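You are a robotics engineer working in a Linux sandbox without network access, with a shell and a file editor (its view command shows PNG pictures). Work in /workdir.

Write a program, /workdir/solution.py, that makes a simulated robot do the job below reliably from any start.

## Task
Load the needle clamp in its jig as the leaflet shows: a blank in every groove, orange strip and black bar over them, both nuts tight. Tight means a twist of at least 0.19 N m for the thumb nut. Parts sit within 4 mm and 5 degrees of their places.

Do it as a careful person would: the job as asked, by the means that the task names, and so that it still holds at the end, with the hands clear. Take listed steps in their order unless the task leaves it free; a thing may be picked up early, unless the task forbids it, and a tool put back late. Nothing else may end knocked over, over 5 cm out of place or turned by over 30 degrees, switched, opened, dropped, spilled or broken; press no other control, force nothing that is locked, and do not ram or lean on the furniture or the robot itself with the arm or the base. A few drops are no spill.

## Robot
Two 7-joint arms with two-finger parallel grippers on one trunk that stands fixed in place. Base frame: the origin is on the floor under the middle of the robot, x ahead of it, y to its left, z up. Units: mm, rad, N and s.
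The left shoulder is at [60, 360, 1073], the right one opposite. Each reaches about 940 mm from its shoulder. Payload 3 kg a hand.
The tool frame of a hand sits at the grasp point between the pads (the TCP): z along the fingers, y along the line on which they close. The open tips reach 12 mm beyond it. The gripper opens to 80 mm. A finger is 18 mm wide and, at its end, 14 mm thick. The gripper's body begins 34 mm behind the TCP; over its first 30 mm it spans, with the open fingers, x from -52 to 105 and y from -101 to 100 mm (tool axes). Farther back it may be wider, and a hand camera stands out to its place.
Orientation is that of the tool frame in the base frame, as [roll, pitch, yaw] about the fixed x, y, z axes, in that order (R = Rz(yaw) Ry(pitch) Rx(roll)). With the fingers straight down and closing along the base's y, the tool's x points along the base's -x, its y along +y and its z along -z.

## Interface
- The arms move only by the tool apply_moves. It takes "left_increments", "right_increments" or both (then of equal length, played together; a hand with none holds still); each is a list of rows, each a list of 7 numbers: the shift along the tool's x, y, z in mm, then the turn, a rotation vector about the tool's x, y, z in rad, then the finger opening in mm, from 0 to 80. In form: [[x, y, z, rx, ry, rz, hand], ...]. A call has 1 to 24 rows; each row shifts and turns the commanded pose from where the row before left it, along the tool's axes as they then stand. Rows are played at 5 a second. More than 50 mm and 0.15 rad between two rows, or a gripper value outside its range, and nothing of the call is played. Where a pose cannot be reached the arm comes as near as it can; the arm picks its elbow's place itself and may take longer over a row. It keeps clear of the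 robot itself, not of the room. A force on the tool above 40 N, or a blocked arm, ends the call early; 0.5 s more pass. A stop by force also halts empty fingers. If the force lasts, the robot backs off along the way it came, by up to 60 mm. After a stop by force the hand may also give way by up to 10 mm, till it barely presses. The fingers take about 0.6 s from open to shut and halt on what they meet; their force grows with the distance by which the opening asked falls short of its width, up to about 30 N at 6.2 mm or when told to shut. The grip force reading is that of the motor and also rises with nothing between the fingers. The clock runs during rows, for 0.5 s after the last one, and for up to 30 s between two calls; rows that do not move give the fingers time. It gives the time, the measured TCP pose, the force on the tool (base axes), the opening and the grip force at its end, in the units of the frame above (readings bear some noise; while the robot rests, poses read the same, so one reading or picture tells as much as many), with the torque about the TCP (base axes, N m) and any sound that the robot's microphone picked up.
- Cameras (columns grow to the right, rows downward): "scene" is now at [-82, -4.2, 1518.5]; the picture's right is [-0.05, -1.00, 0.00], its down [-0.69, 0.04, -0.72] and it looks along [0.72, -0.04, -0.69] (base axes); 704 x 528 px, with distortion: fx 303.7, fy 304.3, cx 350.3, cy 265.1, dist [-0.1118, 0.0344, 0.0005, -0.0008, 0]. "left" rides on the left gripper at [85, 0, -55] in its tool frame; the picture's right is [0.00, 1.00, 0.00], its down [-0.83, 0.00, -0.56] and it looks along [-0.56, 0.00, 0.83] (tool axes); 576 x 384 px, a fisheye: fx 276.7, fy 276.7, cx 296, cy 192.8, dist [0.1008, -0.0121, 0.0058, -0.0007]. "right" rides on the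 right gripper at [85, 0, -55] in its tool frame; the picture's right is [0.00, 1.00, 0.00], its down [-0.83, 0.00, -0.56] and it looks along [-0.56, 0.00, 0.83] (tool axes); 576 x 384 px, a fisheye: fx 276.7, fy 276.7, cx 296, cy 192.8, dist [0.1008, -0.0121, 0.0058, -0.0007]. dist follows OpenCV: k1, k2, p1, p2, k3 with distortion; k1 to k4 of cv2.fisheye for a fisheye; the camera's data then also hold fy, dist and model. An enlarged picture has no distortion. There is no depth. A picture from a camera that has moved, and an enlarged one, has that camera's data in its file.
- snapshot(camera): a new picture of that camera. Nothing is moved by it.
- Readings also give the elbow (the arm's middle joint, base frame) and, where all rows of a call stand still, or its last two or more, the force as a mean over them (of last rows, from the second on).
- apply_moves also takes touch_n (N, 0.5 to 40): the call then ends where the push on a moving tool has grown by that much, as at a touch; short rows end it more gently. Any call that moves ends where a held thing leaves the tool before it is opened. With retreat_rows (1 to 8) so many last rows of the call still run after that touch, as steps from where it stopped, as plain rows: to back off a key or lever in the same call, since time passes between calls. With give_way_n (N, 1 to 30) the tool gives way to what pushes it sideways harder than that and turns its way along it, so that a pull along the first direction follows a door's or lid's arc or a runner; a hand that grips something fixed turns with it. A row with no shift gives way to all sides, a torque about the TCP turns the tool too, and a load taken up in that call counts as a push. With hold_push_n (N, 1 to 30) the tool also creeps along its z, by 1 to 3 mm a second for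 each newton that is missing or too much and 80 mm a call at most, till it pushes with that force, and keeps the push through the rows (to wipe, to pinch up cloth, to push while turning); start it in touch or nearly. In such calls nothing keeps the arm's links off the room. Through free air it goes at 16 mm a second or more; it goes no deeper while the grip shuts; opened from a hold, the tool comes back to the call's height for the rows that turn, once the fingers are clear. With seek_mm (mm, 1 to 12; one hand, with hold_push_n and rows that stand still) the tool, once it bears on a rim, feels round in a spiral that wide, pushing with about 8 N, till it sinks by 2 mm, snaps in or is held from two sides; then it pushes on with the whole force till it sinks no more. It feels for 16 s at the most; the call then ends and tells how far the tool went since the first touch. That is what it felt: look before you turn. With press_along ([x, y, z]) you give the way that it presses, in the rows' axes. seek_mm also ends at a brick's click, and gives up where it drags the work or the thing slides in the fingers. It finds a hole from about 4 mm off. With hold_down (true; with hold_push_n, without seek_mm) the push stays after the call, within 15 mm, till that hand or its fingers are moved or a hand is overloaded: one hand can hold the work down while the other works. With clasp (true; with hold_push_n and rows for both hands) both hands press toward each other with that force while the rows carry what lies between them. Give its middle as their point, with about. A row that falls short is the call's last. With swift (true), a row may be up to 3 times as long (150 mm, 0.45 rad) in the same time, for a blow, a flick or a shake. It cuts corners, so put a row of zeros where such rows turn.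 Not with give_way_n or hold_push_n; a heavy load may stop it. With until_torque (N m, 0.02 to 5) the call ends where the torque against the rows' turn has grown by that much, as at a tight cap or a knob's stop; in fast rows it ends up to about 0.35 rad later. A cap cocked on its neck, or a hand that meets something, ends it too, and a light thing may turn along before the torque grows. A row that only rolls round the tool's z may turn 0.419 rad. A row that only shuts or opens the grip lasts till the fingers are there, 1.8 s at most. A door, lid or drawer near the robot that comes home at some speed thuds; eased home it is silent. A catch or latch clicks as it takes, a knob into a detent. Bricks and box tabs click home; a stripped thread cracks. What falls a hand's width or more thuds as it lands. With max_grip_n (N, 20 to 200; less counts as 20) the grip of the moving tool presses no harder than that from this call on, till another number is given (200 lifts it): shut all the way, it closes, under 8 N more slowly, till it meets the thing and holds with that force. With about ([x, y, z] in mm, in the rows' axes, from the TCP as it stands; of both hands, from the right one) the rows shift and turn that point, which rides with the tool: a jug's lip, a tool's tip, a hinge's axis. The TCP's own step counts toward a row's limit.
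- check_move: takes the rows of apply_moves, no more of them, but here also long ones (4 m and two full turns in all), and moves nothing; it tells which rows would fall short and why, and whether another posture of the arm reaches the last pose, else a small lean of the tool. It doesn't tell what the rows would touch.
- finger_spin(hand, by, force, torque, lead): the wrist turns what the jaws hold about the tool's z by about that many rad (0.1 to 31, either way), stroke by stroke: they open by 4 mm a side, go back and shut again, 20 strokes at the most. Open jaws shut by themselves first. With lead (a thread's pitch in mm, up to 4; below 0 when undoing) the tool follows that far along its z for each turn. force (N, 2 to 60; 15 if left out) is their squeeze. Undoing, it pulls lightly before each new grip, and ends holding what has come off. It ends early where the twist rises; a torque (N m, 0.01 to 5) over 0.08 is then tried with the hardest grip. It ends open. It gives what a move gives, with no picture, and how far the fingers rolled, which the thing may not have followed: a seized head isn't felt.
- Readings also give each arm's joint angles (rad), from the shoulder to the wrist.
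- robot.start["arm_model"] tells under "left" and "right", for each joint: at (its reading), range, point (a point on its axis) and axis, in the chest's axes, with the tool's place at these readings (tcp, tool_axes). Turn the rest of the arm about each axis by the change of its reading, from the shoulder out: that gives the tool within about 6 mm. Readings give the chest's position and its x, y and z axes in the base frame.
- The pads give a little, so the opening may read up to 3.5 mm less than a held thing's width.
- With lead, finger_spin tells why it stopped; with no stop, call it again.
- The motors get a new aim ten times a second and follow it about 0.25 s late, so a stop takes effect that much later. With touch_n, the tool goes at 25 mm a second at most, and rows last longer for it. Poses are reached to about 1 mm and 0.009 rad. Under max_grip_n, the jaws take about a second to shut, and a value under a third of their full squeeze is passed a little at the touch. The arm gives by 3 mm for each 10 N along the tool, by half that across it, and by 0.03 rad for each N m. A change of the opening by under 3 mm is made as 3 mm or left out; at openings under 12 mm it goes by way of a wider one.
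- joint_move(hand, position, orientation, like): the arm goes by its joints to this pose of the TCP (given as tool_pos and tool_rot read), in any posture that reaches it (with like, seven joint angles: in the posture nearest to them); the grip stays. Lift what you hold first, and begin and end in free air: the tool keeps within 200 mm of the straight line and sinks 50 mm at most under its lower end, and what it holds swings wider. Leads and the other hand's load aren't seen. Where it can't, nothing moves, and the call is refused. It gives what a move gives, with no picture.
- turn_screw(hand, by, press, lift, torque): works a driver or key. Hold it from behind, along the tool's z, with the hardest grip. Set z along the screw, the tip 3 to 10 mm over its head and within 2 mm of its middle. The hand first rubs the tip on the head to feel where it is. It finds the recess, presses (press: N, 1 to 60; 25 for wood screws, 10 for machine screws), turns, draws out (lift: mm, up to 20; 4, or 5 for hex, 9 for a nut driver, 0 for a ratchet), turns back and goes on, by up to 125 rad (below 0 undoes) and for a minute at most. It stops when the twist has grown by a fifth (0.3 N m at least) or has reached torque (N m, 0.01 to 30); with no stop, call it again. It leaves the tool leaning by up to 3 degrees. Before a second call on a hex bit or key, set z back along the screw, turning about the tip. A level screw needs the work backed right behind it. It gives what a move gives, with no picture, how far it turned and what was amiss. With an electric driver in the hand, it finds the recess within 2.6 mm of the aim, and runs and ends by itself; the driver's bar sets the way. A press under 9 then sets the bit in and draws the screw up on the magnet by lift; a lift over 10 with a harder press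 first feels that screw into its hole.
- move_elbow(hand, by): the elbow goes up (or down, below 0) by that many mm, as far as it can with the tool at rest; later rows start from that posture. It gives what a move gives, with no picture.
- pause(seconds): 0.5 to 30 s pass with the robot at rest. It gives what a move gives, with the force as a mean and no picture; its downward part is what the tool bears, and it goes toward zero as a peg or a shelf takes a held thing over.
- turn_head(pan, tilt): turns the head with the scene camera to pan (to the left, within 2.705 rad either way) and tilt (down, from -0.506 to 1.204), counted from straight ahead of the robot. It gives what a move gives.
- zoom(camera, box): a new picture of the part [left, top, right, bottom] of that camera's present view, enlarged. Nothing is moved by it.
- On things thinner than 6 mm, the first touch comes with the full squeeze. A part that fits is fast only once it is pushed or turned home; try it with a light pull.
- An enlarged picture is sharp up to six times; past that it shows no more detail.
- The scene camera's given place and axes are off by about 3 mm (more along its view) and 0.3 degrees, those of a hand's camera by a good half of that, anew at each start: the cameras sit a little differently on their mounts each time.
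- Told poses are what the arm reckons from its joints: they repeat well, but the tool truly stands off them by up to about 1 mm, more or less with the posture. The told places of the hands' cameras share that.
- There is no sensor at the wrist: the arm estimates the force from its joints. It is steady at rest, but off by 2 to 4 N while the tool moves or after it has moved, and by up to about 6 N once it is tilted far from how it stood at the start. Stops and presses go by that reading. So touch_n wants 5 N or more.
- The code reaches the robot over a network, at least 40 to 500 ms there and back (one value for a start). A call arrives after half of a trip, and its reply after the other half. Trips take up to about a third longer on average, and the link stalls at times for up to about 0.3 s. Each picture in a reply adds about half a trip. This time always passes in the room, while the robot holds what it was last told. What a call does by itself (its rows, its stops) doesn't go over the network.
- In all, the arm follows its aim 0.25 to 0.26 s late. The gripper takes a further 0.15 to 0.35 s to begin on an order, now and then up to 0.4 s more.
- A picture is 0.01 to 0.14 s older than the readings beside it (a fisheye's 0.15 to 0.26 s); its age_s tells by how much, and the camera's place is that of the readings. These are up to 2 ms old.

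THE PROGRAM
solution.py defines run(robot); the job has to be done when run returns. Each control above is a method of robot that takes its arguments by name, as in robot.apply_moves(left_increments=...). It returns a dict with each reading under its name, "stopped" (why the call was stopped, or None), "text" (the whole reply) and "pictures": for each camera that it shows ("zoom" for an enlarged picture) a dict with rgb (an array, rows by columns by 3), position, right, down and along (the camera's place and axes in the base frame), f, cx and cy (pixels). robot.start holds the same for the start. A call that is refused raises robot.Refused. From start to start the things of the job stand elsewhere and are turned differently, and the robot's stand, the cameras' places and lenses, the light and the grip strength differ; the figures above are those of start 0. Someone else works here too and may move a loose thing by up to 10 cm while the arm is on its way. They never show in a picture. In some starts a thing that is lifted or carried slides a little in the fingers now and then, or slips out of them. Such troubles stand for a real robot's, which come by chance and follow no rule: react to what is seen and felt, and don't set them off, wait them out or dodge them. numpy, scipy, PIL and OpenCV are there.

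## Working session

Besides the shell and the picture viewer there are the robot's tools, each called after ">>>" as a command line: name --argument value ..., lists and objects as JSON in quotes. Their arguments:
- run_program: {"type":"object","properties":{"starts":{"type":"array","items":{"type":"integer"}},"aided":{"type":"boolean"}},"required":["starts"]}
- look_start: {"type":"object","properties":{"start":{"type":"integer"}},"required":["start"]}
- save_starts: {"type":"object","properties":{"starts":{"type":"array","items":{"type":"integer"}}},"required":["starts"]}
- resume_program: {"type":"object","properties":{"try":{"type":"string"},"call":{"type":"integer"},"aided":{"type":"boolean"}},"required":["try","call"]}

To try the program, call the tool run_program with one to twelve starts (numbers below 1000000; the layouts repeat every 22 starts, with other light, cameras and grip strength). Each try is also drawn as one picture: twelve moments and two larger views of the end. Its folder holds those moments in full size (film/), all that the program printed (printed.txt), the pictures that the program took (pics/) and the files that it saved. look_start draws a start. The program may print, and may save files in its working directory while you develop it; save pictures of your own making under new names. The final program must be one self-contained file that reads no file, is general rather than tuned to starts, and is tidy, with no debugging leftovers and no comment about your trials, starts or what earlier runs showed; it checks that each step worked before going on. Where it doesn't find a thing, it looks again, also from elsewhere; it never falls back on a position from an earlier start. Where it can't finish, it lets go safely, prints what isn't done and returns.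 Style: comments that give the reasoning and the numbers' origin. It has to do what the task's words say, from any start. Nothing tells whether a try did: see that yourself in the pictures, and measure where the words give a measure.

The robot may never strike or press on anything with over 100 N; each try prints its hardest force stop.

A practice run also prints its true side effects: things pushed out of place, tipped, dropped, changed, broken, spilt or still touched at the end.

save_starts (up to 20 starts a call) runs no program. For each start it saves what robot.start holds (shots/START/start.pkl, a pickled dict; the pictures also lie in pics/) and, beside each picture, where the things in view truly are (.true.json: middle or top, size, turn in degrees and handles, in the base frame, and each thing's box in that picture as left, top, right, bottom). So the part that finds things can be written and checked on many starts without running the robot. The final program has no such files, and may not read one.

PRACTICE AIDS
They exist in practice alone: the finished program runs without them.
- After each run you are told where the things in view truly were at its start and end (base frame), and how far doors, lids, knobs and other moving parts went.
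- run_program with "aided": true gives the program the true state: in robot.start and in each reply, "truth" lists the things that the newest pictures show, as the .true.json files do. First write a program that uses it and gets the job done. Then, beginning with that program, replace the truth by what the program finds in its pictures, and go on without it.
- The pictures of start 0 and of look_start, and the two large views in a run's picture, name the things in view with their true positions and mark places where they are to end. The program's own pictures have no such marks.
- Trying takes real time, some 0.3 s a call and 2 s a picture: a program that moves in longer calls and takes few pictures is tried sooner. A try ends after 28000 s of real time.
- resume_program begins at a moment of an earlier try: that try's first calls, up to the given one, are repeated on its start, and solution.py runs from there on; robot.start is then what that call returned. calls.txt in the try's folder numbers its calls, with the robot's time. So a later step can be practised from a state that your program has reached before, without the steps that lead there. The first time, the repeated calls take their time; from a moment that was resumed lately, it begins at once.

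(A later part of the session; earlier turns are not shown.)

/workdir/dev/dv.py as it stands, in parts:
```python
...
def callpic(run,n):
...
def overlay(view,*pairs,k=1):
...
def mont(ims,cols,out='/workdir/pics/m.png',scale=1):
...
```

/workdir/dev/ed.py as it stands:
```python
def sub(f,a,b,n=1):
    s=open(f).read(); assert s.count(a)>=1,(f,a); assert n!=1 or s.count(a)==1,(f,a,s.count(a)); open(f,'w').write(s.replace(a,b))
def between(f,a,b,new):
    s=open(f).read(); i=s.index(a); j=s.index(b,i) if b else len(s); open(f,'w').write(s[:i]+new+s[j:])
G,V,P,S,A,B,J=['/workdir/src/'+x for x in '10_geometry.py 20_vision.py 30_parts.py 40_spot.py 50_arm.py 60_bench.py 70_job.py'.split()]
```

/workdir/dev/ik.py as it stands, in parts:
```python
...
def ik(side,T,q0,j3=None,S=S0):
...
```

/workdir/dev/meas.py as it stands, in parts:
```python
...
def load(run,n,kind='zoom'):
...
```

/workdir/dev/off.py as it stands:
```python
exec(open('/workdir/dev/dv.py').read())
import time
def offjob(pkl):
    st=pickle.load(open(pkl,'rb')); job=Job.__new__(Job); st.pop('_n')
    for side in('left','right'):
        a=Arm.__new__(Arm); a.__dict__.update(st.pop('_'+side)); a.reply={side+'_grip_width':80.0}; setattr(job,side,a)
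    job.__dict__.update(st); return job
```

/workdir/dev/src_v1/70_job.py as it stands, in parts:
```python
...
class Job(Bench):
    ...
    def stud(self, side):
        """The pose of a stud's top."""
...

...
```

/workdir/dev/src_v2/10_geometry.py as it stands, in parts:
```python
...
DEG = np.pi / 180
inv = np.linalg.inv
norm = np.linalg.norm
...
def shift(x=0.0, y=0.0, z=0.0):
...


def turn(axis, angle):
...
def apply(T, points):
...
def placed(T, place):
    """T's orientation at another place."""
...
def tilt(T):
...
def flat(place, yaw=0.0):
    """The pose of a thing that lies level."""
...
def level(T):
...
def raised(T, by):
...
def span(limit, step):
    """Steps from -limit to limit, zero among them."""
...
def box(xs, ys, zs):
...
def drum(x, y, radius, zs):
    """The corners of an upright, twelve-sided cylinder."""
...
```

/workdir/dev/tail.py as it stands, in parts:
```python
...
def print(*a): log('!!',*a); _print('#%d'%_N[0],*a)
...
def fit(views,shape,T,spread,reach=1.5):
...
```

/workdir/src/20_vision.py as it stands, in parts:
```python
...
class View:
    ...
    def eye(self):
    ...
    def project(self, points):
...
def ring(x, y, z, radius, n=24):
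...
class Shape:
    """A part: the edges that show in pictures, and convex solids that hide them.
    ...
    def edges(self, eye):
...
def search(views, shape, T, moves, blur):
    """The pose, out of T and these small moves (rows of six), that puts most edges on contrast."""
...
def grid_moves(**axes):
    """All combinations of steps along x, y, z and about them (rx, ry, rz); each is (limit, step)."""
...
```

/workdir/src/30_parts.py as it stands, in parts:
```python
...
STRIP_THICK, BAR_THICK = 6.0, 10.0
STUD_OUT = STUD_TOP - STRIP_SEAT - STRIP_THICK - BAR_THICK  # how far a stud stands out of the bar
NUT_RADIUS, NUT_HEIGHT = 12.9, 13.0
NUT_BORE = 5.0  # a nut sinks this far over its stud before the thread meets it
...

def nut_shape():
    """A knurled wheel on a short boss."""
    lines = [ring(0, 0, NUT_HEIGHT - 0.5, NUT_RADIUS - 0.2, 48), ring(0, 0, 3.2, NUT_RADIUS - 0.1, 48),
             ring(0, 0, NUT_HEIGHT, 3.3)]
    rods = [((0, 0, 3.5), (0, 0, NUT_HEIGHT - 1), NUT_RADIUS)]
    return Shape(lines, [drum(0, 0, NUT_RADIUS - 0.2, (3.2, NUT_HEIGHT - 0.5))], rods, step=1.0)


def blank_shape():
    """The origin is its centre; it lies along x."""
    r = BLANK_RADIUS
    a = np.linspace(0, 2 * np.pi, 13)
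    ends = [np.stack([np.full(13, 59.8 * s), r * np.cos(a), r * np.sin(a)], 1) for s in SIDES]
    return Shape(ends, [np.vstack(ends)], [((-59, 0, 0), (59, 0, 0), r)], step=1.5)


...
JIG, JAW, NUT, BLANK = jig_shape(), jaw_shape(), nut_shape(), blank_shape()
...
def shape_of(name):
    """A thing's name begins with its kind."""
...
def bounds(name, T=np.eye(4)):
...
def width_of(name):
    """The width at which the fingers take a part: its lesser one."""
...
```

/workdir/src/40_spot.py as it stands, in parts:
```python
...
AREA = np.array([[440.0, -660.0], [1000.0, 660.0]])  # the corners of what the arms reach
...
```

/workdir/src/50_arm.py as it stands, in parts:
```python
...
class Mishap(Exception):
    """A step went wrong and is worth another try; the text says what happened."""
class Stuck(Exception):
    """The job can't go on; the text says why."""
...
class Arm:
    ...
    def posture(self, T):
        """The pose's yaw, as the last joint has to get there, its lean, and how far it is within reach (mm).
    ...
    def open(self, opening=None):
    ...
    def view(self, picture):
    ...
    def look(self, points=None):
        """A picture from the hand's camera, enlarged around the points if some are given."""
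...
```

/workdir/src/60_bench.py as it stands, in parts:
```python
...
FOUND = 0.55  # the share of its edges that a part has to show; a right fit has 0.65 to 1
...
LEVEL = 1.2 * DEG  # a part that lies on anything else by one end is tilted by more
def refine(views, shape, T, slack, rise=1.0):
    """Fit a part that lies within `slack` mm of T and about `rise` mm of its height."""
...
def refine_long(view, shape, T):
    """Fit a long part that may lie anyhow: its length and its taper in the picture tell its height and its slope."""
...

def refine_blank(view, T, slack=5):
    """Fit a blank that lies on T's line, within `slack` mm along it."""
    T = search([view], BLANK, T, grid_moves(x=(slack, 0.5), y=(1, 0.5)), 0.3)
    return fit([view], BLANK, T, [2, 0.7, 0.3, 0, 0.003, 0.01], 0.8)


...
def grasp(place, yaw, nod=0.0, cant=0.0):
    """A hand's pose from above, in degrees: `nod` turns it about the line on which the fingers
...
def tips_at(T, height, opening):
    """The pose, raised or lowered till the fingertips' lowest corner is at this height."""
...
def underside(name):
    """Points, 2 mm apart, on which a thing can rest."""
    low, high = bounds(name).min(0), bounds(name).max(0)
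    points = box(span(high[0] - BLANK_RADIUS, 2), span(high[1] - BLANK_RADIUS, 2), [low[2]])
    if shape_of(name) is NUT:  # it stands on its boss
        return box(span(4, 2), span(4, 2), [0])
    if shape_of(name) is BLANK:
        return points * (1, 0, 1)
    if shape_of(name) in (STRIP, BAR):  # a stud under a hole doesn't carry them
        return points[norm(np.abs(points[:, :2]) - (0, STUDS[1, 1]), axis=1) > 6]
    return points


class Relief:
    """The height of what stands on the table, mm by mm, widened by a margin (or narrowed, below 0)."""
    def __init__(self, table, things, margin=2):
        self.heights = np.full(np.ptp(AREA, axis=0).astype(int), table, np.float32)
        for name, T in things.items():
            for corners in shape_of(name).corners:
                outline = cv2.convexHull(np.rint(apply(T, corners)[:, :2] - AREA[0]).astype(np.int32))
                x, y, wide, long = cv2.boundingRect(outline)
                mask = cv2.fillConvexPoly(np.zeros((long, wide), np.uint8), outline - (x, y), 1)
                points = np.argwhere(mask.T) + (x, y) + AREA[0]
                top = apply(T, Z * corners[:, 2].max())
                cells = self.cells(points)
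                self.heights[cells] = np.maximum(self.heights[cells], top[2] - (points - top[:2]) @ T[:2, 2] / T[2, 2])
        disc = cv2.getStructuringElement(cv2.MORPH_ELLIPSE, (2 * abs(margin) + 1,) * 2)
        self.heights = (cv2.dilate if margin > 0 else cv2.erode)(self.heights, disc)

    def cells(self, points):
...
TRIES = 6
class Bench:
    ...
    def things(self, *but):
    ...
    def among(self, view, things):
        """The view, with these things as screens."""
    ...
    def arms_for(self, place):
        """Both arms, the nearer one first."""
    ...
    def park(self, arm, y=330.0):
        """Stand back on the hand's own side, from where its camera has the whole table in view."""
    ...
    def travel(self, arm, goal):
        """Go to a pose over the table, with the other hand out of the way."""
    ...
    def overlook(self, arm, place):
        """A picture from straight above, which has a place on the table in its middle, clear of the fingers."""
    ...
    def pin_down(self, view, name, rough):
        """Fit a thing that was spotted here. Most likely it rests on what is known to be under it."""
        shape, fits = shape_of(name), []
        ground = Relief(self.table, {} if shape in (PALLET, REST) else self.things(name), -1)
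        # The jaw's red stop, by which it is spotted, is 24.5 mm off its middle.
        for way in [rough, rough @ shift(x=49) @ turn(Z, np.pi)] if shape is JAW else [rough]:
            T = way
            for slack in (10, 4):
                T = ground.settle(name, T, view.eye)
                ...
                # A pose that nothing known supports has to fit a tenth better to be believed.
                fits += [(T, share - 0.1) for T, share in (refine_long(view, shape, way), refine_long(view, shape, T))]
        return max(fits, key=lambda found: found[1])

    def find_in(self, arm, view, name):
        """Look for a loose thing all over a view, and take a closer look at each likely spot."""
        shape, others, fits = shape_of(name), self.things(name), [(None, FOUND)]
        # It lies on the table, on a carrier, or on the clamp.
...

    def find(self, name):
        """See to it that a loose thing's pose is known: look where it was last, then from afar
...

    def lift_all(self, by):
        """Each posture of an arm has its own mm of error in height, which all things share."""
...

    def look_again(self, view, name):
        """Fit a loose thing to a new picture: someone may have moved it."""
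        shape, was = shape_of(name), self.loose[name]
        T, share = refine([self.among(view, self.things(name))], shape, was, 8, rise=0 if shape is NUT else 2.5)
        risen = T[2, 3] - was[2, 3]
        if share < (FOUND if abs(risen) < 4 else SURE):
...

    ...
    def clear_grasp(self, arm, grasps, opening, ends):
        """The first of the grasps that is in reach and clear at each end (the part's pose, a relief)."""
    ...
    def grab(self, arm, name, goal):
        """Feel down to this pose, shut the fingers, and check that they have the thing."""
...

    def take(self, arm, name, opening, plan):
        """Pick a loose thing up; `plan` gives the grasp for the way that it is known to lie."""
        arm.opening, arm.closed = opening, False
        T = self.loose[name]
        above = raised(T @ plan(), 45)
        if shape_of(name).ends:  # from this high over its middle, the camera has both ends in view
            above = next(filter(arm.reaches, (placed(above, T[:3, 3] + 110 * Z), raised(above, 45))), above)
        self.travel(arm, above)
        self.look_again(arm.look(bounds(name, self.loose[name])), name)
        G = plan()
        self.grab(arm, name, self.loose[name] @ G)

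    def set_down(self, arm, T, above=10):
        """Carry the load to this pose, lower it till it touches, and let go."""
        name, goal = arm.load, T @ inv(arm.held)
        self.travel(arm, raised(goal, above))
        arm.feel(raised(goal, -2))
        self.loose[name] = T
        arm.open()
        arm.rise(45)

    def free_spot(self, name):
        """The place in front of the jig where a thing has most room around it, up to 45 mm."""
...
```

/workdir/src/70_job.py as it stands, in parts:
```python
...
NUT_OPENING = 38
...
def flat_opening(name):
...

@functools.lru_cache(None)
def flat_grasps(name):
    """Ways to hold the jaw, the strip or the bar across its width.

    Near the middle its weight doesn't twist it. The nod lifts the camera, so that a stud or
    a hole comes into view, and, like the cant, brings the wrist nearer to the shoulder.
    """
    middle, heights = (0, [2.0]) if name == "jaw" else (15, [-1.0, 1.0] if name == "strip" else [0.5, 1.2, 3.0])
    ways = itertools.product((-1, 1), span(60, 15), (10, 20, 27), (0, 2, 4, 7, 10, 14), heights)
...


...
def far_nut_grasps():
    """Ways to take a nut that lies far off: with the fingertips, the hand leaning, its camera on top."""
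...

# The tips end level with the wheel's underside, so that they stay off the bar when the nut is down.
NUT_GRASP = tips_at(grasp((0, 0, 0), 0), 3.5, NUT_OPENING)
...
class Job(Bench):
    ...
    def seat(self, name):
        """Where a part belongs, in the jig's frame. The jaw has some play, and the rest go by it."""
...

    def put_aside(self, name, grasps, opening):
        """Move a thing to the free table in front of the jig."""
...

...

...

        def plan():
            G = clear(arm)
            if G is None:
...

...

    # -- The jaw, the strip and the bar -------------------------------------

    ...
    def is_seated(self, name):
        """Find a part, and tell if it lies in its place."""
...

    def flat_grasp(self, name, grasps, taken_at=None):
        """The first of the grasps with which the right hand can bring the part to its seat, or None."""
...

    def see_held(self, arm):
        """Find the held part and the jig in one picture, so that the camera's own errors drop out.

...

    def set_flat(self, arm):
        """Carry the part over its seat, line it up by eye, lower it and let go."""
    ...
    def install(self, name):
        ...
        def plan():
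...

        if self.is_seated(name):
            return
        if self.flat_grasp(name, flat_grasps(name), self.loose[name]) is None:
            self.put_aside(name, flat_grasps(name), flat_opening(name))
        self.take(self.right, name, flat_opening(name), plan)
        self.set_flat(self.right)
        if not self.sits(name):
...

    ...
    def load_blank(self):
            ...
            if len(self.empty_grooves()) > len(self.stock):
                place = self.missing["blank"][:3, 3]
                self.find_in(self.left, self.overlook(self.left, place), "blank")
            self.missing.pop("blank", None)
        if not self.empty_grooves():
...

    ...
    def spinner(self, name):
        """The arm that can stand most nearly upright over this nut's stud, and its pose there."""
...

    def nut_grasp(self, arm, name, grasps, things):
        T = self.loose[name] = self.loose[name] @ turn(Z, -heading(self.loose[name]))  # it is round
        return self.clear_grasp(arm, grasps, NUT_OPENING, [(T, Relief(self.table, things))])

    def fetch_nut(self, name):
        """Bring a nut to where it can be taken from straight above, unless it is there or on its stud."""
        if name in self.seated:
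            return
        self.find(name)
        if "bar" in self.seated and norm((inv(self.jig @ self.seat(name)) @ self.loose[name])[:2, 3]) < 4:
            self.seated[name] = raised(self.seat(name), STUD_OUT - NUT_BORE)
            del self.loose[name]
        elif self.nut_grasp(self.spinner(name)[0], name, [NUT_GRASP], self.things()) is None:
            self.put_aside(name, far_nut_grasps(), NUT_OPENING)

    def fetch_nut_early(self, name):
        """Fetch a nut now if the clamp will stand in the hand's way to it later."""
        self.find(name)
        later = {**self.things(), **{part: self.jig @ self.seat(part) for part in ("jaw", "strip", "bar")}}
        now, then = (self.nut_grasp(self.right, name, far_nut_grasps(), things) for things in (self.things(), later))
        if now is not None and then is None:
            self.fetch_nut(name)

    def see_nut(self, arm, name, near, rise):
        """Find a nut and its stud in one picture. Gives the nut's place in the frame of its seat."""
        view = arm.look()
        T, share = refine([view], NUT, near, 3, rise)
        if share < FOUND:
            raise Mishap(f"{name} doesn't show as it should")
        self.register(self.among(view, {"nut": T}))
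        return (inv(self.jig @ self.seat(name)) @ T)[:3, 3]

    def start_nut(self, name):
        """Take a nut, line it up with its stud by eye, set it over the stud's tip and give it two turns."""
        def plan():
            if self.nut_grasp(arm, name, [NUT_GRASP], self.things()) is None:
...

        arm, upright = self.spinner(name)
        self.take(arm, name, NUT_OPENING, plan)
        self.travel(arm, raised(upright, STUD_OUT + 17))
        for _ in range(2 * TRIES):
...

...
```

View /workdir/pics/m.png

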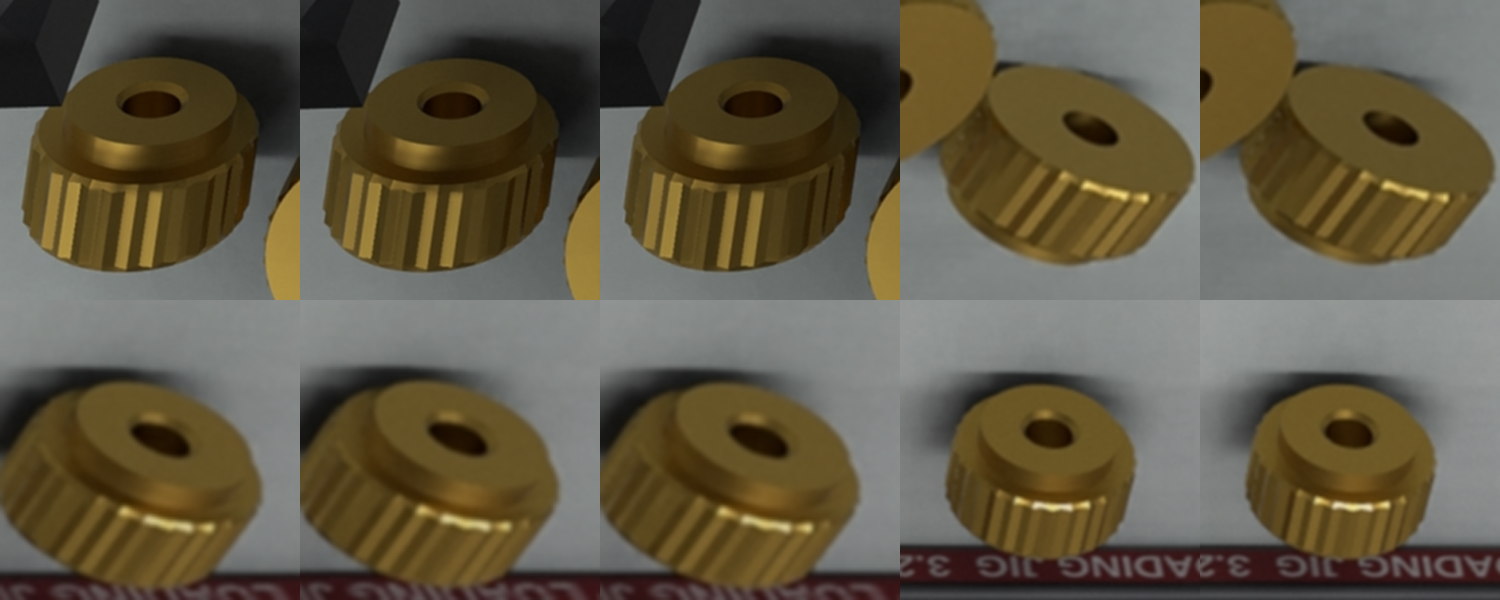

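```bash
cd /workdir && cat dev/ik.py | head -60; ls shots | head; python - <<'EOF'
import pickle,glob,numpy as np
s=pickle.load(open(sorted(glob.glob('shots/*/start.pkl'))[0],'rb'))
m=s['arm_model']['right']
print({k:np.round(v,2).tolist() for k,v in m.items() if k in('range','at','point','axis')})
EOF
```

```text
exec(open('/workdir/dev/dv.py').read())
from scipy.optimize import least_squares
S0=pickle.load(open('/workdir/shots/0/start.pkl','rb'))
def fk(side,q,S=S0,elbow=False):
    m=S['arm_model'][side]; T=shift(*S['chest position'])
    for i,(a,p,at,v) in enumerate(zip(m['axis'],m['point'],m['at'],q)):
        if i==3: E=apply(T,p)
        T=T@shift(*p)@turn(unit(np.array(a)),v-at)@shift(*-np.array(p))
    T=T@pose(m['tcp'],Rotation.from_matrix(np.array(m['tool_axes']).T).as_rotvec())
    return (T,E) if elbow else T
def ik(side,T,q0,j3=None,S=S0):
    lo,hi=np.array(S['arm_model'][side]['range']).T
    def r(q):
        d=inv(T)@fk(side,q,S)
        return np.r_[d[:3,3],300*rotvec(d),(0.3*(q-q0) if j3 is None else [30*(q[2]-j3)])]
    s=least_squares(r,np.clip(q0,lo+1e-3,hi-1e-3),bounds=(lo,hi))
    return s.x,norm(s.fun[:6])
0
1
10
11
2
3
4
5
6
7
{'at': [0.12, -0.35, 0.12, 2.41, 0.05, 1.08, 0.21], 'range': [[-2.86, 2.86], [-1.73, 1.73], [-2.86, 2.86], [0.1, 3.04], [-2.86, 2.86], [-0.58, 3.12], [-3.65, 2.08]], 'point': [[60.0, -360.0, 0.0], [60.0, -360.0, 0.0], [-47.3, -372.7, 297.0], [27.9, -353.7, 325.0], [396.3, -271.1, 216.7], [396.3, -271.1, 216.7], [482.2, -252.8, 109.5]], 'axis': [[0.0, 0.0, 1.0], [-0.12, 0.99, 0.0], [-0.34, -0.04, 0.94], [-0.23, 0.97, -0.04], [0.86, 0.18, -0.47], [-0.21, 0.98, 0.0], [-0.0, 0.0, -1.0]]}
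```

```bash
cd /workdir && cat > /tmp/e1.py <<'EOF'
exec(open('dev/ed.py').read())
between(P,'def nut_shape():','def blank_shape','''def nut_shape(boss=9.8):
    """A knurled wheel on a short boss."""
    lines = [ring(0, 0, NUT_HEIGHT - 0.5, NUT_RADIUS - 0.2, 48), ring(0, 0, 3.2, NUT_RADIUS - 0.1, 48),
             ring(0, 0, 0.1, boss, 48), ring(0, 0, NUT_HEIGHT, 3.3), ring(0, 0, 0, 3.3)]
    rods = [((0, 0, 3.5), (0, 0, NUT_HEIGHT - 1), NUT_RADIUS)]
    solids = [drum(0, 0, NUT_RADIUS - 0.2, (3.2, NUT_HEIGHT - 0.5)), drum(0, 0, boss, (0, 4))]
    return Shape(lines, solids, rods, step=1.0)


''')
sub(B,'''def refine_blank(''','''def refine_nut(view, near):
    """Fit a nut that may lie anyhow, with its middle near this place."""
    fits = []
    for lie in np.arange(30, 181, 30) * DEG:
        for yaw in np.linspace(0, 2 * np.pi, 1 + int(14 * np.sin(lie)), endpoint=False):
            T = flat(near, yaw) @ turn(Y, lie) @ shift(z=-NUT_HEIGHT / 2)
            moves = grid_moves(x=(9, 1), y=(9, 1))
            moves[:, :3] = moves[:, :2] @ view.T[:3, :2].T @ T[:3, :3]  # across the line of sight
            fits.append(fit([view], NUT, search([view], NUT, T, moves, 1.0), [4, 4, 4, 0.2, 0.2, 0], 2.5))
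    T, share = max(fits, key=lambda found: found[1])
    return fit([view], NUT, T, [4, 4, 4, 0.1, 0.1, 0])


def refine_blank(''')
EOF
python /tmp/e1.py; cat > /tmp/a.py <<'EOF'
exec(open('/workdir/dev/off.py').read())
ims=[]
for s,ns in ((45,(307,315,322,334,357,363)),(46,(310,316,328,351,360))):
    run=f'025_start{s}'; F=pickle.load(open(f'runs/{run}/fits.pkl','rb'))
    p=np.array({45:(651,-87,753),46:(671,-62,753)}[s])
    job=offjob(sorted(glob.glob(f'runs/{run}/state_*run_down*.pkl'))[-1])
    for n in ns:
        v=job.among(job.right.view(callpic(run,n)) if n not in (334,328) else job.left.view(callpic(run,n)),job.things('nut 0'))
        r0=[T for vs,nm,T,q in F if nm=='NUT' and vs[0][0]==n][0]
        t=time.time(); T,q=refine_nut(v,r0[:3,3]+(0,0,8))
        print(s,n,r0[:3,3],'->',apply(T,(0,0,6.5))-p,'axis',T[:3,2],'%.2f'%q,'%.1fs'%(time.time()-t),[round(fit([v],nut_shape(b),T,[4,4,4,.1,.1,0])[1],2) for b in (9,9.4,9.8,10.2,10.6)])
        c=v.project(p[None])[0]; r=int(22*v.focal[0]/norm(v.eye-p))
        ims.append(cv2.resize(cv2.getRectSubPix(overlay(v,(NUT,T)),(2*r,2*r),tuple(map(float,c))),(300,300),interpolation=cv2.INTER_CUBIC))
mont(ims,6)
EOF
python /tmp/a.py
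```

```text
45 307 [648.57 -84.61 740.23] -> [ 0.98 -0.21  2.25] axis [-0.99  0.14  0.02] 0.79 6.0s [np.float64(0.76), np.float64(0.79), np.float64(0.77), np.float64(0.77), np.float64(0.73)]
45 315 [656.83 -79.86 740.23] -> [2.53 2.06 0.26] axis [-0.99  0.16  0.04] 0.81 5.1s [np.float64(0.73), np.float64(0.79), np.float64(0.82), np.float64(0.81), np.float64(0.81)]
45 322 [655.99 -84.06 740.23] -> [2.76 1.45 0.07] axis [-0.99  0.17  0.03] 0.81 5.6s [np.float64(0.78), np.float64(0.75), np.float64(0.81), np.float64(0.83), np.float64(0.82)]
45 334 [652.82 -89.02 740.23] -> [ 1.29 -0.34 -2.13] axis [-0.99  0.16  0.03] 0.87 4.7s [np.float64(0.82), np.float64(0.88), np.float64(0.87), np.float64(0.87), np.float64(0.81)]
45 357 [650.24 -86.92 740.23] -> [ 0.48  0.97 -1.4 ] axis [-0.99  0.16  0.02] 0.89 5.6s [np.float64(0.79), np.float64(0.85), np.float64(0.89), np.float64(0.88), np.float64(0.84)]
45 363 [648.18 -87.28 740.23] -> [ 1.93  2.45 -0.63] axis [-0.99  0.17  0.02] 0.73 5.1s [np.float64(0.49), np.float64(0.64), np.float64(0.74), np.float64(0.72), np.float64(0.64)]
46 310 [679.27 -58.97 740.72] -> [ 3.68 -0.68  0.81] axis [ 1.   -0.05 -0.03] 0.75 5.1s [np.float64(0.73), np.float64(0.75), np.float64(0.75), np.float64(0.72), np.float64(0.7)]
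46 316 [678.9  -61.97 740.72] -> [ 4.75 -1.16  0.42] axis [-1.    0.04  0.06] 0.71 4.4s [np.float64(0.69), np.float64(0.68), np.float64(0.7), np.float64(0.69), np.float64(0.67)]
46 328 [674.16 -64.5  740.72] -> [ 0.73 -1.26 -1.65] axis [ 1.   -0.07 -0.03] 0.77 4.9s [np.float64(0.69), np.float64(0.75), np.float64(0.77), np.float64(0.77), np.float64(0.78)]
46 351 [675.5  -63.23 740.72] -> [ 0.57 -1.15 -1.85] axis [ 1.   -0.05  0.01] 0.75 5.5s [np.float64(0.74), np.float64(0.81), np.float64(0.75), np.float64(0.77), np.float64(0.72)]
46 360 [670.24 -63.74 740.72] -> [1.16 0.37 1.83] axis [ 1.   -0.07  0.01] 0.86 5.4s [np.float64(0.81), np.float64(0.78), np.float64(0.85), np.float64(0.84), np.float64(0.83)]
```

View /workdir/pics/m.png

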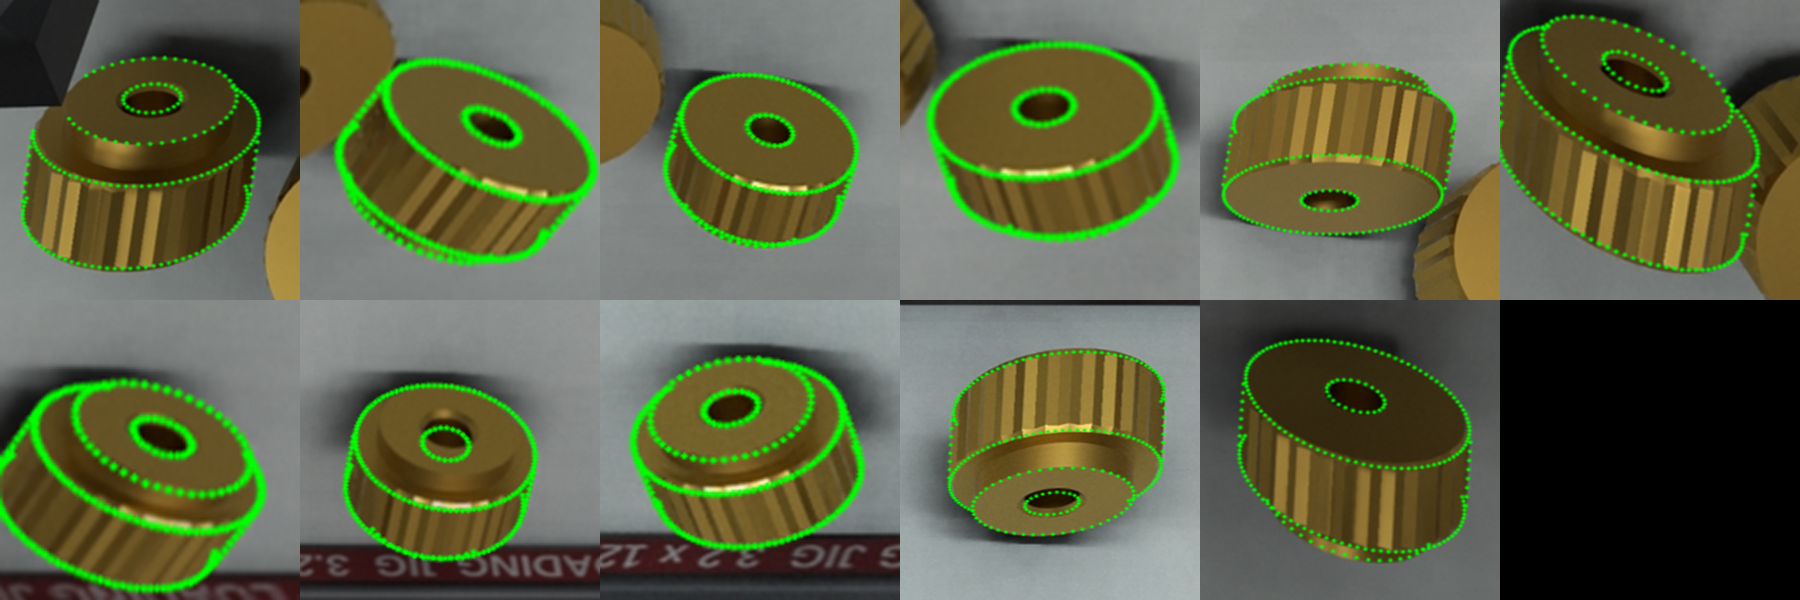

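```bash
cd /workdir && cat > /tmp/e1.py <<'EOF'
exec(open('dev/ed.py').read())
sub(P,'def nut_shape(boss=9.8):','def nut_shape():')
sub(P,'ring(0, 0, 0.1, boss, 48)','ring(0, 0, 0.1, NUT_BOSS, 48)')
sub(P,'drum(0, 0, boss, (0, 4))','drum(0, 0, NUT_BOSS, (0, 4))')
sub(P,'NUT_RADIUS, NUT_HEIGHT = 12.9, 13.0','NUT_RADIUS, NUT_BOSS, NUT_HEIGHT = 12.9, 9.9, 13.0')
between(B,'def refine_nut(','def refine_blank(','''def refine_nut(view, near):
    """Fit a nut that may lie anyhow, with its middle near this place. Its y axis comes out level."""
    fits = []
    for lie in np.arange(0, 181, 30) * DEG:
        for yaw in np.linspace(0, 2 * np.pi, 1 + int(14 * np.sin(lie)), endpoint=False):
            T = flat(near, yaw) @ turn(Y, lie) @ shift(z=-NUT_HEIGHT / 2)
            moves = grid_moves(x=(9, 1), y=(9, 1))
            moves[:, :3] = moves[:, :2] @ view.T[:3, :2].T @ T[:3, :3]  # across the line of sight
            fits.append(fit([view], NUT, search([view], NUT, T, moves, 1.0), [4, 4, 4, 0.2, 0.2, 0], 2.5))
    # Only the boss tells its two faces apart, so the number of edges found counts, not their share.
    T, _ = max(fits, key=lambda found: found[1] * len(NUT.edges(apply(inv(found[0]), view.eye))[0]))
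    T, share = fit([view], NUT, T, [4, 4, 4, 0.1, 0.1, 0])
    return flat(T[:3, 3], np.arctan2(T[1, 2], T[0, 2])) @ turn(Y, tilt(T)), share


''')
sub(B,'''        return box(span(4, 2), span(4, 2), [0])''','''        return box(span(6, 2), span(6, 2), [0])''')
between(B,'''            for corners in shape_of(name).corners:
                outline''','''        disc = cv2''','''            for corners, faces in zip(shape_of(name).corners, shape_of(name).solids):
                corners, faces = apply(T, corners), faces @ inv(T)
                outline = cv2.convexHull(np.rint(corners[:, :2] - AREA[0]).astype(np.int32))
                x, y, wide, long = cv2.boundingRect(outline)
                mask = cv2.fillConvexPoly(np.zeros((long, wide), np.uint8), outline - (x, y), 1)
                points = np.argwhere(mask.T) + (x, y) + AREA[0]
                roof = faces[np.argmax(faces[:, 2])]
                top = np.minimum(-(points @ roof[:2] + roof[3]) / roof[2], corners[:, 2].max())
                self.heights[self.cells(points)] = np.maximum(self.heights[self.cells(points)], top)
''')
sub(B,'''                fits += [(T, share - 0.1) for T, share in (refine_long(view, shape, way), refine_long(view, shape, T))]
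''','''                fits += [(T, share - 0.1) for T, share in (refine_long(view, shape, way), refine_long(view, shape, T))]
        if shape is NUT and (share < FOUND or name in self.missing or tilt(rough) > LEVEL):
            T, share = refine_nut(view, apply(rough, Z * NUT_HEIGHT / 2))
            if tilt(T) > 8 * DEG:  # so small a thing's tilt is seen to about 4 degrees
                return T, share - 0.1
''')
sub(B,'''        T, share = refine([self.among(view, self.things(name))], shape, was, 8, rise=0 if shape is NUT else 2.5)
''','''        view = self.among(view, self.things(name))
        if shape is NUT and tilt(was) > LEVEL:
            T, share = self.pin_down(view, name, was)
        else:
            T, share = refine([view], shape, was, 8, rise=0 if shape is NUT else 2.5)
''')
between(B,'''    def find(self, name):''','''    def lift_all''','''    def find_over(self, place, name):
        """Look for a thing from above a place. If it shows off to the side, look once more from above it."""
        for _ in range(2):
            arm = self.arms_for(place)[0]
            if not self.find_in(arm, self.overlook(arm, place), name):
                break
            if norm((self.loose[name][:3, 3] - place)[:2]) < 40:
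                return True
            self.missing[name] = self.loose.pop(name)
            place = self.missing[name][:3, 3]
        return False

    def find(self, name):
        """See to it that a loose thing's pose is known: look where it was last, then from afar
        with either hand, then over each part of the table."""
        if name in self.loose or name in self.missing and self.find_over(self.missing[name][:3, 3], name):
            return
        for arm in (self.right, self.left):
            self.park(arm)
        for arm, y in itertools.product((self.right, self.left), (330, 130)):
            self.park(arm, y)
            if self.find_in(arm, arm.look(), name):
                return
        for y, x in itertools.product((-300, 50, 400), (-190, 20)):
            if self.find_over(apply(self.jig, (x, y, 0)), name):
                return
        raise Stuck(f"the {name} is nowhere to be seen")

''')
sub(J,'''                place = self.missing["blank"][:3, 3]
                self.find_in(self.left, self.overlook(self.left, place), "blank")
''','''                self.find_over(self.missing["blank"][:3, 3], "blank")
''')
between(J,'''    middle, heights = (0, [2.0])''','''@functools.lru_cache(None)
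def blank_grasps''','''    middle, thick, heights = {"jaw": (0, 12, [2.0]), "strip": (15, STRIP_THICK, [-1.0, 1.0]),
                              "bar": (15, BAR_THICK, [0.5, 1.2, 3.0])}[name]
    ways = itertools.product((-1, 1), span(105, 15), (10, 20, 27), (0, 2, 4, 7, 10), heights)
    ways = sorted(ways, key=lambda w: 5 * w[0] + abs(w[1] - middle) / 6 + (w[1] / 25) ** 2 + abs(w[2] - 27) / 6 + w[3] + w[4])
    # The cant lifts one finger, which still needs 2.5 mm of the part's side.
    return [tips_at(grasp((0, -side * along, 0), 90 * side, nod, -side * cant), height, width_of(name))
            for side, along, nod, cant, height in ways if height + width_of(name) * np.sin(cant * DEG) < thick - 2.5]


''')
sub(J,'''# The tips end level with the wheel's underside''','''@functools.lru_cache(None)
def fallen_nut_grasps():
    """Ways to take a nut across its wheel from any side. The hand can lean 50 degrees one way and 35 the other."""
    return [grasp((0, 0, 8), yaw, nod) @ shift(z=-6.5)
            for nod in sorted(span(145, 5), key=lambda nod: abs(nod - 40)) for yaw in (0, 180)]


# The tips end level with the wheel's underside''')
between(J,'''    def put_aside(self''','''    # -- The jaw, the strip''','''    def put_aside(self, name, grasps, opening, lies=(np.eye(4),)):
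        """Move a thing to the free table in front of the jig, into the first of these poses that a hand can give it."""
        in_front = inv(level(self.jig)) @ self.free_spot(name)

        def there(lie):
            return level(self.jig) @ in_front @ lie

        def clear(arm, lie):
            ends = [(self.loose[name], Relief(self.table, self.things())),
                    (there(lie), Relief(self.table, {**self.things(), name: there(lie)}))]
            return self.clear_grasp(arm, grasps, opening, ends)

        ways = [(arm, lie) for lie in lies for arm in self.arms_for(self.loose[name][:3, 3])]
        arm, lie = next((way for way in ways if clear(*way) is not None), ways[0])
        self.take(arm, name, opening, lambda: clear(arm, lie))
        self.set_down(arm, there(lie))
        if shape_of(name) is NUT:
            self.look_again(arm.look(bounds(name, there(lie))), name)

''')
between(B,'''    def take(self, arm''','''    def set_down''','''    def take(self, arm, name, opening, plan):
        """Pick a loose thing up; `plan` gives the grasp for the way that it is known to lie, or None."""
        def goal():
            G = plan()
            if G is None:
                self.missing[name] = self.loose.pop(name)  # it may be misjudged, and is looked at anew
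                raise Mishap(f"there is no room to take the {name}")
            return self.loose[name] @ G

        arm.opening, arm.closed = opening, False
        above = raised(goal(), 45)
        if shape_of(name).ends:  # from this high over its middle, the camera has both ends in view
            higher = placed(above, self.loose[name][:3, 3] + 110 * Z), raised(above, 45)
            above = next(filter(arm.reaches, higher), above)
        self.travel(arm, above)
        self.look_again(arm.look(bounds(name, self.loose[name])), name)
        self.grab(arm, name, goal())

''')
between(J,'''        def plan():
            G = self.flat_grasp(name, flat_grasps(name), self.loose[name])''','''        self.set_flat(self.right)''','''        if self.is_seated(name):
            return
        if self.flat_grasp(name) is None:
            self.put_aside(name, flat_grasps(name), flat_opening(name))
        self.take(self.right, name, flat_opening(name), lambda: self.flat_grasp(name))
''')
between(J,'''    def flat_grasp(self''','''    def see_held''','''    def flat_grasp(self, name):
        """The best grasp with which the right hand can bring the part to its seat, or None."""
        # The strip and the bar can be let go from higher up: the studs lead them.
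        there = raised(self.jig @ self.seat(name), 0 if name == "jaw" else 8)
        ends = [(there, Relief(self.table, {**self.things(), name: there})),
                (self.loose[name], Relief(self.table, self.things()))]
        # Held near an end, it may sag, and its far end is out of sight.
        grasps = [G for G in flat_grasps(name) if abs(G[1, 3]) < 50]
        return self.clear_grasp(self.right, grasps, flat_opening(name), ends)

''')
between(J,'''    def nut_grasp(self''','''    def fetch_nut_early''','''    def nut_grasp(self, arm, name, grasps, things):
        if tilt(self.loose[name]) > LEVEL:
            return None
        T = self.loose[name] = flat(self.loose[name][:3, 3])  # it is round
        return self.clear_grasp(arm, grasps, NUT_OPENING, [(T, Relief(self.table, things))])

    def stand_up(self, name):
        """Turn a nut that has fallen over back onto its boss, or from its back onto its rim for a start."""
        if tilt(self.loose[name]) > 170 * DEG:
            self.loose[name] = flat(self.loose[name][:3, 3]) @ turn(Y, np.pi)
        # Let go 3 mm over the table and up to 15 degrees short, it falls the rest of the way.
        lies = [turn(Z, yaw * DEG) @ turn(Y, lie * DEG) for lie in (0, 15, 90, 100) for yaw in (180, 0, 90, -90)]
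        lies = [raised(T, 3 - bounds(name, T)[:, 2].min()) for T in lies]
        self.put_aside(name, fallen_nut_grasps(), NUT_OPENING, lies)

    def fetch_nut(self, name):
        """Bring a nut to where it can be taken from straight above, unless it is there or on its stud."""
        if name in self.seated:
            return
        self.find(name)
        off = (inv(self.jig @ self.seat(name)) @ self.loose[name])[:2, 3]
        if "bar" in self.seated and norm(off) < 4 and tilt(self.loose[name]) < 15 * DEG:
            self.seated[name] = raised(self.seat(name), STUD_OUT - NUT_BORE)
            del self.loose[name]
            return
        for _ in range(TRIES):
            if self.nut_grasp(self.spinner(name)[0], name, [NUT_GRASP], self.things()) is not None:
                return
            if tilt(self.loose[name]) > LEVEL:
                self.stand_up(name)
            else:
                self.put_aside(name, far_nut_grasps(), NUT_OPENING)
        raise Mishap(f"{name} can't be brought within reach")

''')
between(J,'''        def plan():
            if self.nut_grasp(arm, name, [NUT_GRASP]''','''        self.travel(arm, raised(upright, STUD_OUT + 17))''','''        arm, upright = self.spinner(name)
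        self.take(arm, name, NUT_OPENING, lambda: self.nut_grasp(arm, name, [NUT_GRASP], self.things()))
''')
EOF
python /tmp/e1.py; cat > /tmp/a.py <<'EOF'
exec(open('/workdir/dev/off.py').read())
exec(open('/workdir/dev/ik.py').read().split('\n',1)[1])
def desc(G): 
    return 'y%.0f nod%.0f cant%.0f'%(G[1,3],np.arcsin(G[2,0])/DEG,np.arcsin(G[2,1])/DEG)
for d in sorted(glob.glob('runs/02[45]_*')):
    out=[]
    for name in('jaw','strip','bar'):
        f=sorted(glob.glob(d+f'/state_*install_{name}.pkl'))
        if not f: continue
        job=offjob(f[0]); job.right.reply=None
        if name not in job.loose: continue
        G=job.flat_grasp(name); out.append(name+' '+(desc(G) if G is not None else 'NONE'))
    print(d[5:],out)
# dropped strips
for s,T in ((48,flat((755,-295,760.2))@turn(X,5*DEG)),(49,flat((747,-306.5,760),11*DEG)),(54,flat((755,-329,759),-2*DEG)@turn(X,4.5*DEG)),(55,flat((747,-339,761),12*DEG)@turn(X,1.5*DEG))):
    job=offjob(sorted(glob.glob(f'runs/025_start{s}/state_*install_strip.pkl'))[0]); job.loose['strip']=T
    G=job.flat_grasp('strip'); print(s,G is not None and desc(G))
    there=job.free_spot('strip'); ends=[(T,Relief(job.table,job.things())),(there,Relief(job.table,{**job.things(),'strip':there}))]
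    G=job.clear_grasp(job.right,flat_grasps('strip'),39,ends); print('   aside',there[:3,3],G is not None and desc(G))
# fallen nuts
job=offjob(sorted(glob.glob(f'runs/025_start45/state_*run_down*.pkl'))[-1]); name='nut 0'
class Done(Exception): pass
def take(arm,name,opening,plan):
    global _G,_arm; _G=plan(); _arm=arm
def set_down(arm,T):
    s=''
    if _G is not None:
        for E in (job.loose[name],T):
            H=E@_G; y,l,sp=arm.posture(H); q,e=min((ik(arm.side,H,np.array([0,.6,0,1.9,0,.8,r])*1.0) for r in (-2,0,1.5)),key=lambda x:x[1]); s+=' yaw%.0f lean%s err%.1f'%(y/DEG,(l/DEG).round(),e)
    print('  ',arm.side,'tilt to %.0f'%(tilt(T)/DEG),s or 'NONE'); raise Done
job.take,job.set_down=take,set_down
for xy in ((651,-87),(600,-200),(900,-300)):
  for yaw,lie in ((0,90),(90,90),(180,90),(-90,90),(45,90),(0,180),(30,35)):
    T=flat((*xy,0),yaw*DEG)@turn(Y,lie*DEG); job.loose[name]=raised(T,job.table-bounds(name,T)[:,2].min()); t=time.time()
    print(xy,yaw,lie,end='')
    try: job.stand_up(name)
    except Done: pass
EOF
python /tmp/a.py
```

```text
024_start25 ['jaw y0 nod27 cant0', 'strip y15 nod27 cant0', 'bar y15 nod27 cant0']
024_start26 ['jaw y0 nod27 cant0', 'strip y15 nod27 cant0', 'bar y15 nod27 cant0']
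024_start3 ['jaw y0 nod27 cant0', 'strip y15 nod27 cant0']
024_start8 ['jaw y0 nod27 cant0', 'strip y15 nod27 cant0', 'bar y15 nod27 cant0']
024_start9 ['jaw y0 nod27 cant0', 'strip y15 nod27 cant0', 'bar y15 nod27 cant0']
025_start44 ['jaw y0 nod27 cant0', 'strip y15 nod27 cant0', 'bar y15 nod27 cant0']
025_start45 ['jaw y0 nod27 cant0', 'strip y15 nod27 cant0', 'bar y15 nod27 cant0']
025_start46 ['jaw y0 nod27 cant0', 'strip y15 nod27 cant0', 'bar y15 nod27 cant0']
025_start48 ['jaw y0 nod27 cant0', 'strip y15 nod27 cant0']
025_start49 ['jaw y-30 nod27 cant2', 'strip y15 nod27 cant0']
025_start50 ['jaw y0 nod27 cant0', 'strip y15 nod27 cant0', 'bar y15 nod27 cant0']
025_start54 ['jaw y0 nod27 cant0', 'strip y15 nod27 cant0']
025_start55 ['jaw y0 nod27 cant0', 'strip y15 nod27 cant0']
48 y15 nod27 cant7
   aside [636.75 -50.31 738.45] y30 nod27 cant4
49 False
   aside [638.05 -49.87 739.55] y90 nod27 cant-2
54 y15 nod27 cant0
   aside [638.29 -48.67 739.31] y15 nod27 cant0
55 y15 nod27 cant4
   aside [636.81 -48.57 738.53] y15 nod27 cant4
(651, -87) 0 90   right tilt to 0 NONE
(651, -87) 90 90   left tilt to 15  yaw-90 lean[ -0. -35.] err0.0 yaw-180 lean[40. -0.] err0.0
(651, -87) 180 90   right tilt to 0 NONE
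(651, -87) -90 90   right tilt to 0 NONE
(651, -87) 45 90   right tilt to 90  yaw225 lean[-14. -14.] err0.0 yaw-0 lean[20. -0.] err0.0
(651, -87) 0 180   right tilt to 0 NONE
(651, -87) 30 35   right tilt to 0  yaw210 lean[4. 2.] err0.0 yaw-0 lean[-40.   0.] err0.0
(600, -200) 0 90   right tilt to 15  yaw180 lean[-30.  -0.] err0.0 yaw-0 lean[-45.   0.] err0.0
(600, -200) 90 90   right tilt to 15  yaw90 lean[ -0. -45.] err0.0 yaw-0 lean[30. -0.] err0.0
(600, -200) 180 90   right tilt to 15  yaw-0 lean[35.  0.] err0.0 yaw-0 lean[-40.   0.] err0.0
(600, -200) -90 90   right tilt to 15  yaw90 lean[-0. 35.] err0.0 yaw-0 lean[-40.   0.] err0.0
(600, -200) 45 90   right tilt to 15  yaw45 lean[-28. -28.] err0.0 yaw-0 lean[35. -0.] err0.0
(600, -200) 0 180   right tilt to 0 NONE
(600, -200) 30 35   right tilt to 0  yaw210 lean[4. 2.] err0.0 yaw-0 lean[-40.   0.] err0.0
(900, -300) 0 90   right tilt to 90  yaw180 lean[20. -0.] err0.0 yaw-0 lean[-20.   0.] err0.0
(900, -300) 90 90   right tilt to 0 NONE
(900, -300) 180 90   right tilt to 15  yaw-0 lean[30.  0.] err0.0 yaw-0 lean[-45.   0.] err0.0
(900, -300) -90 90   right tilt to 0 NONE
(900, -300) 45 90   right tilt to 90  yaw45 lean[18. 18.] err0.0 yaw180 lean[-25.   0.] err0.0
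(900, -300) 0 180   right tilt to 0 NONE
(900, -300) 30 35   right tilt to 90  yaw30 lean[17. 10.] err0.0 yaw180 lean[35. -0.] err0.0
```

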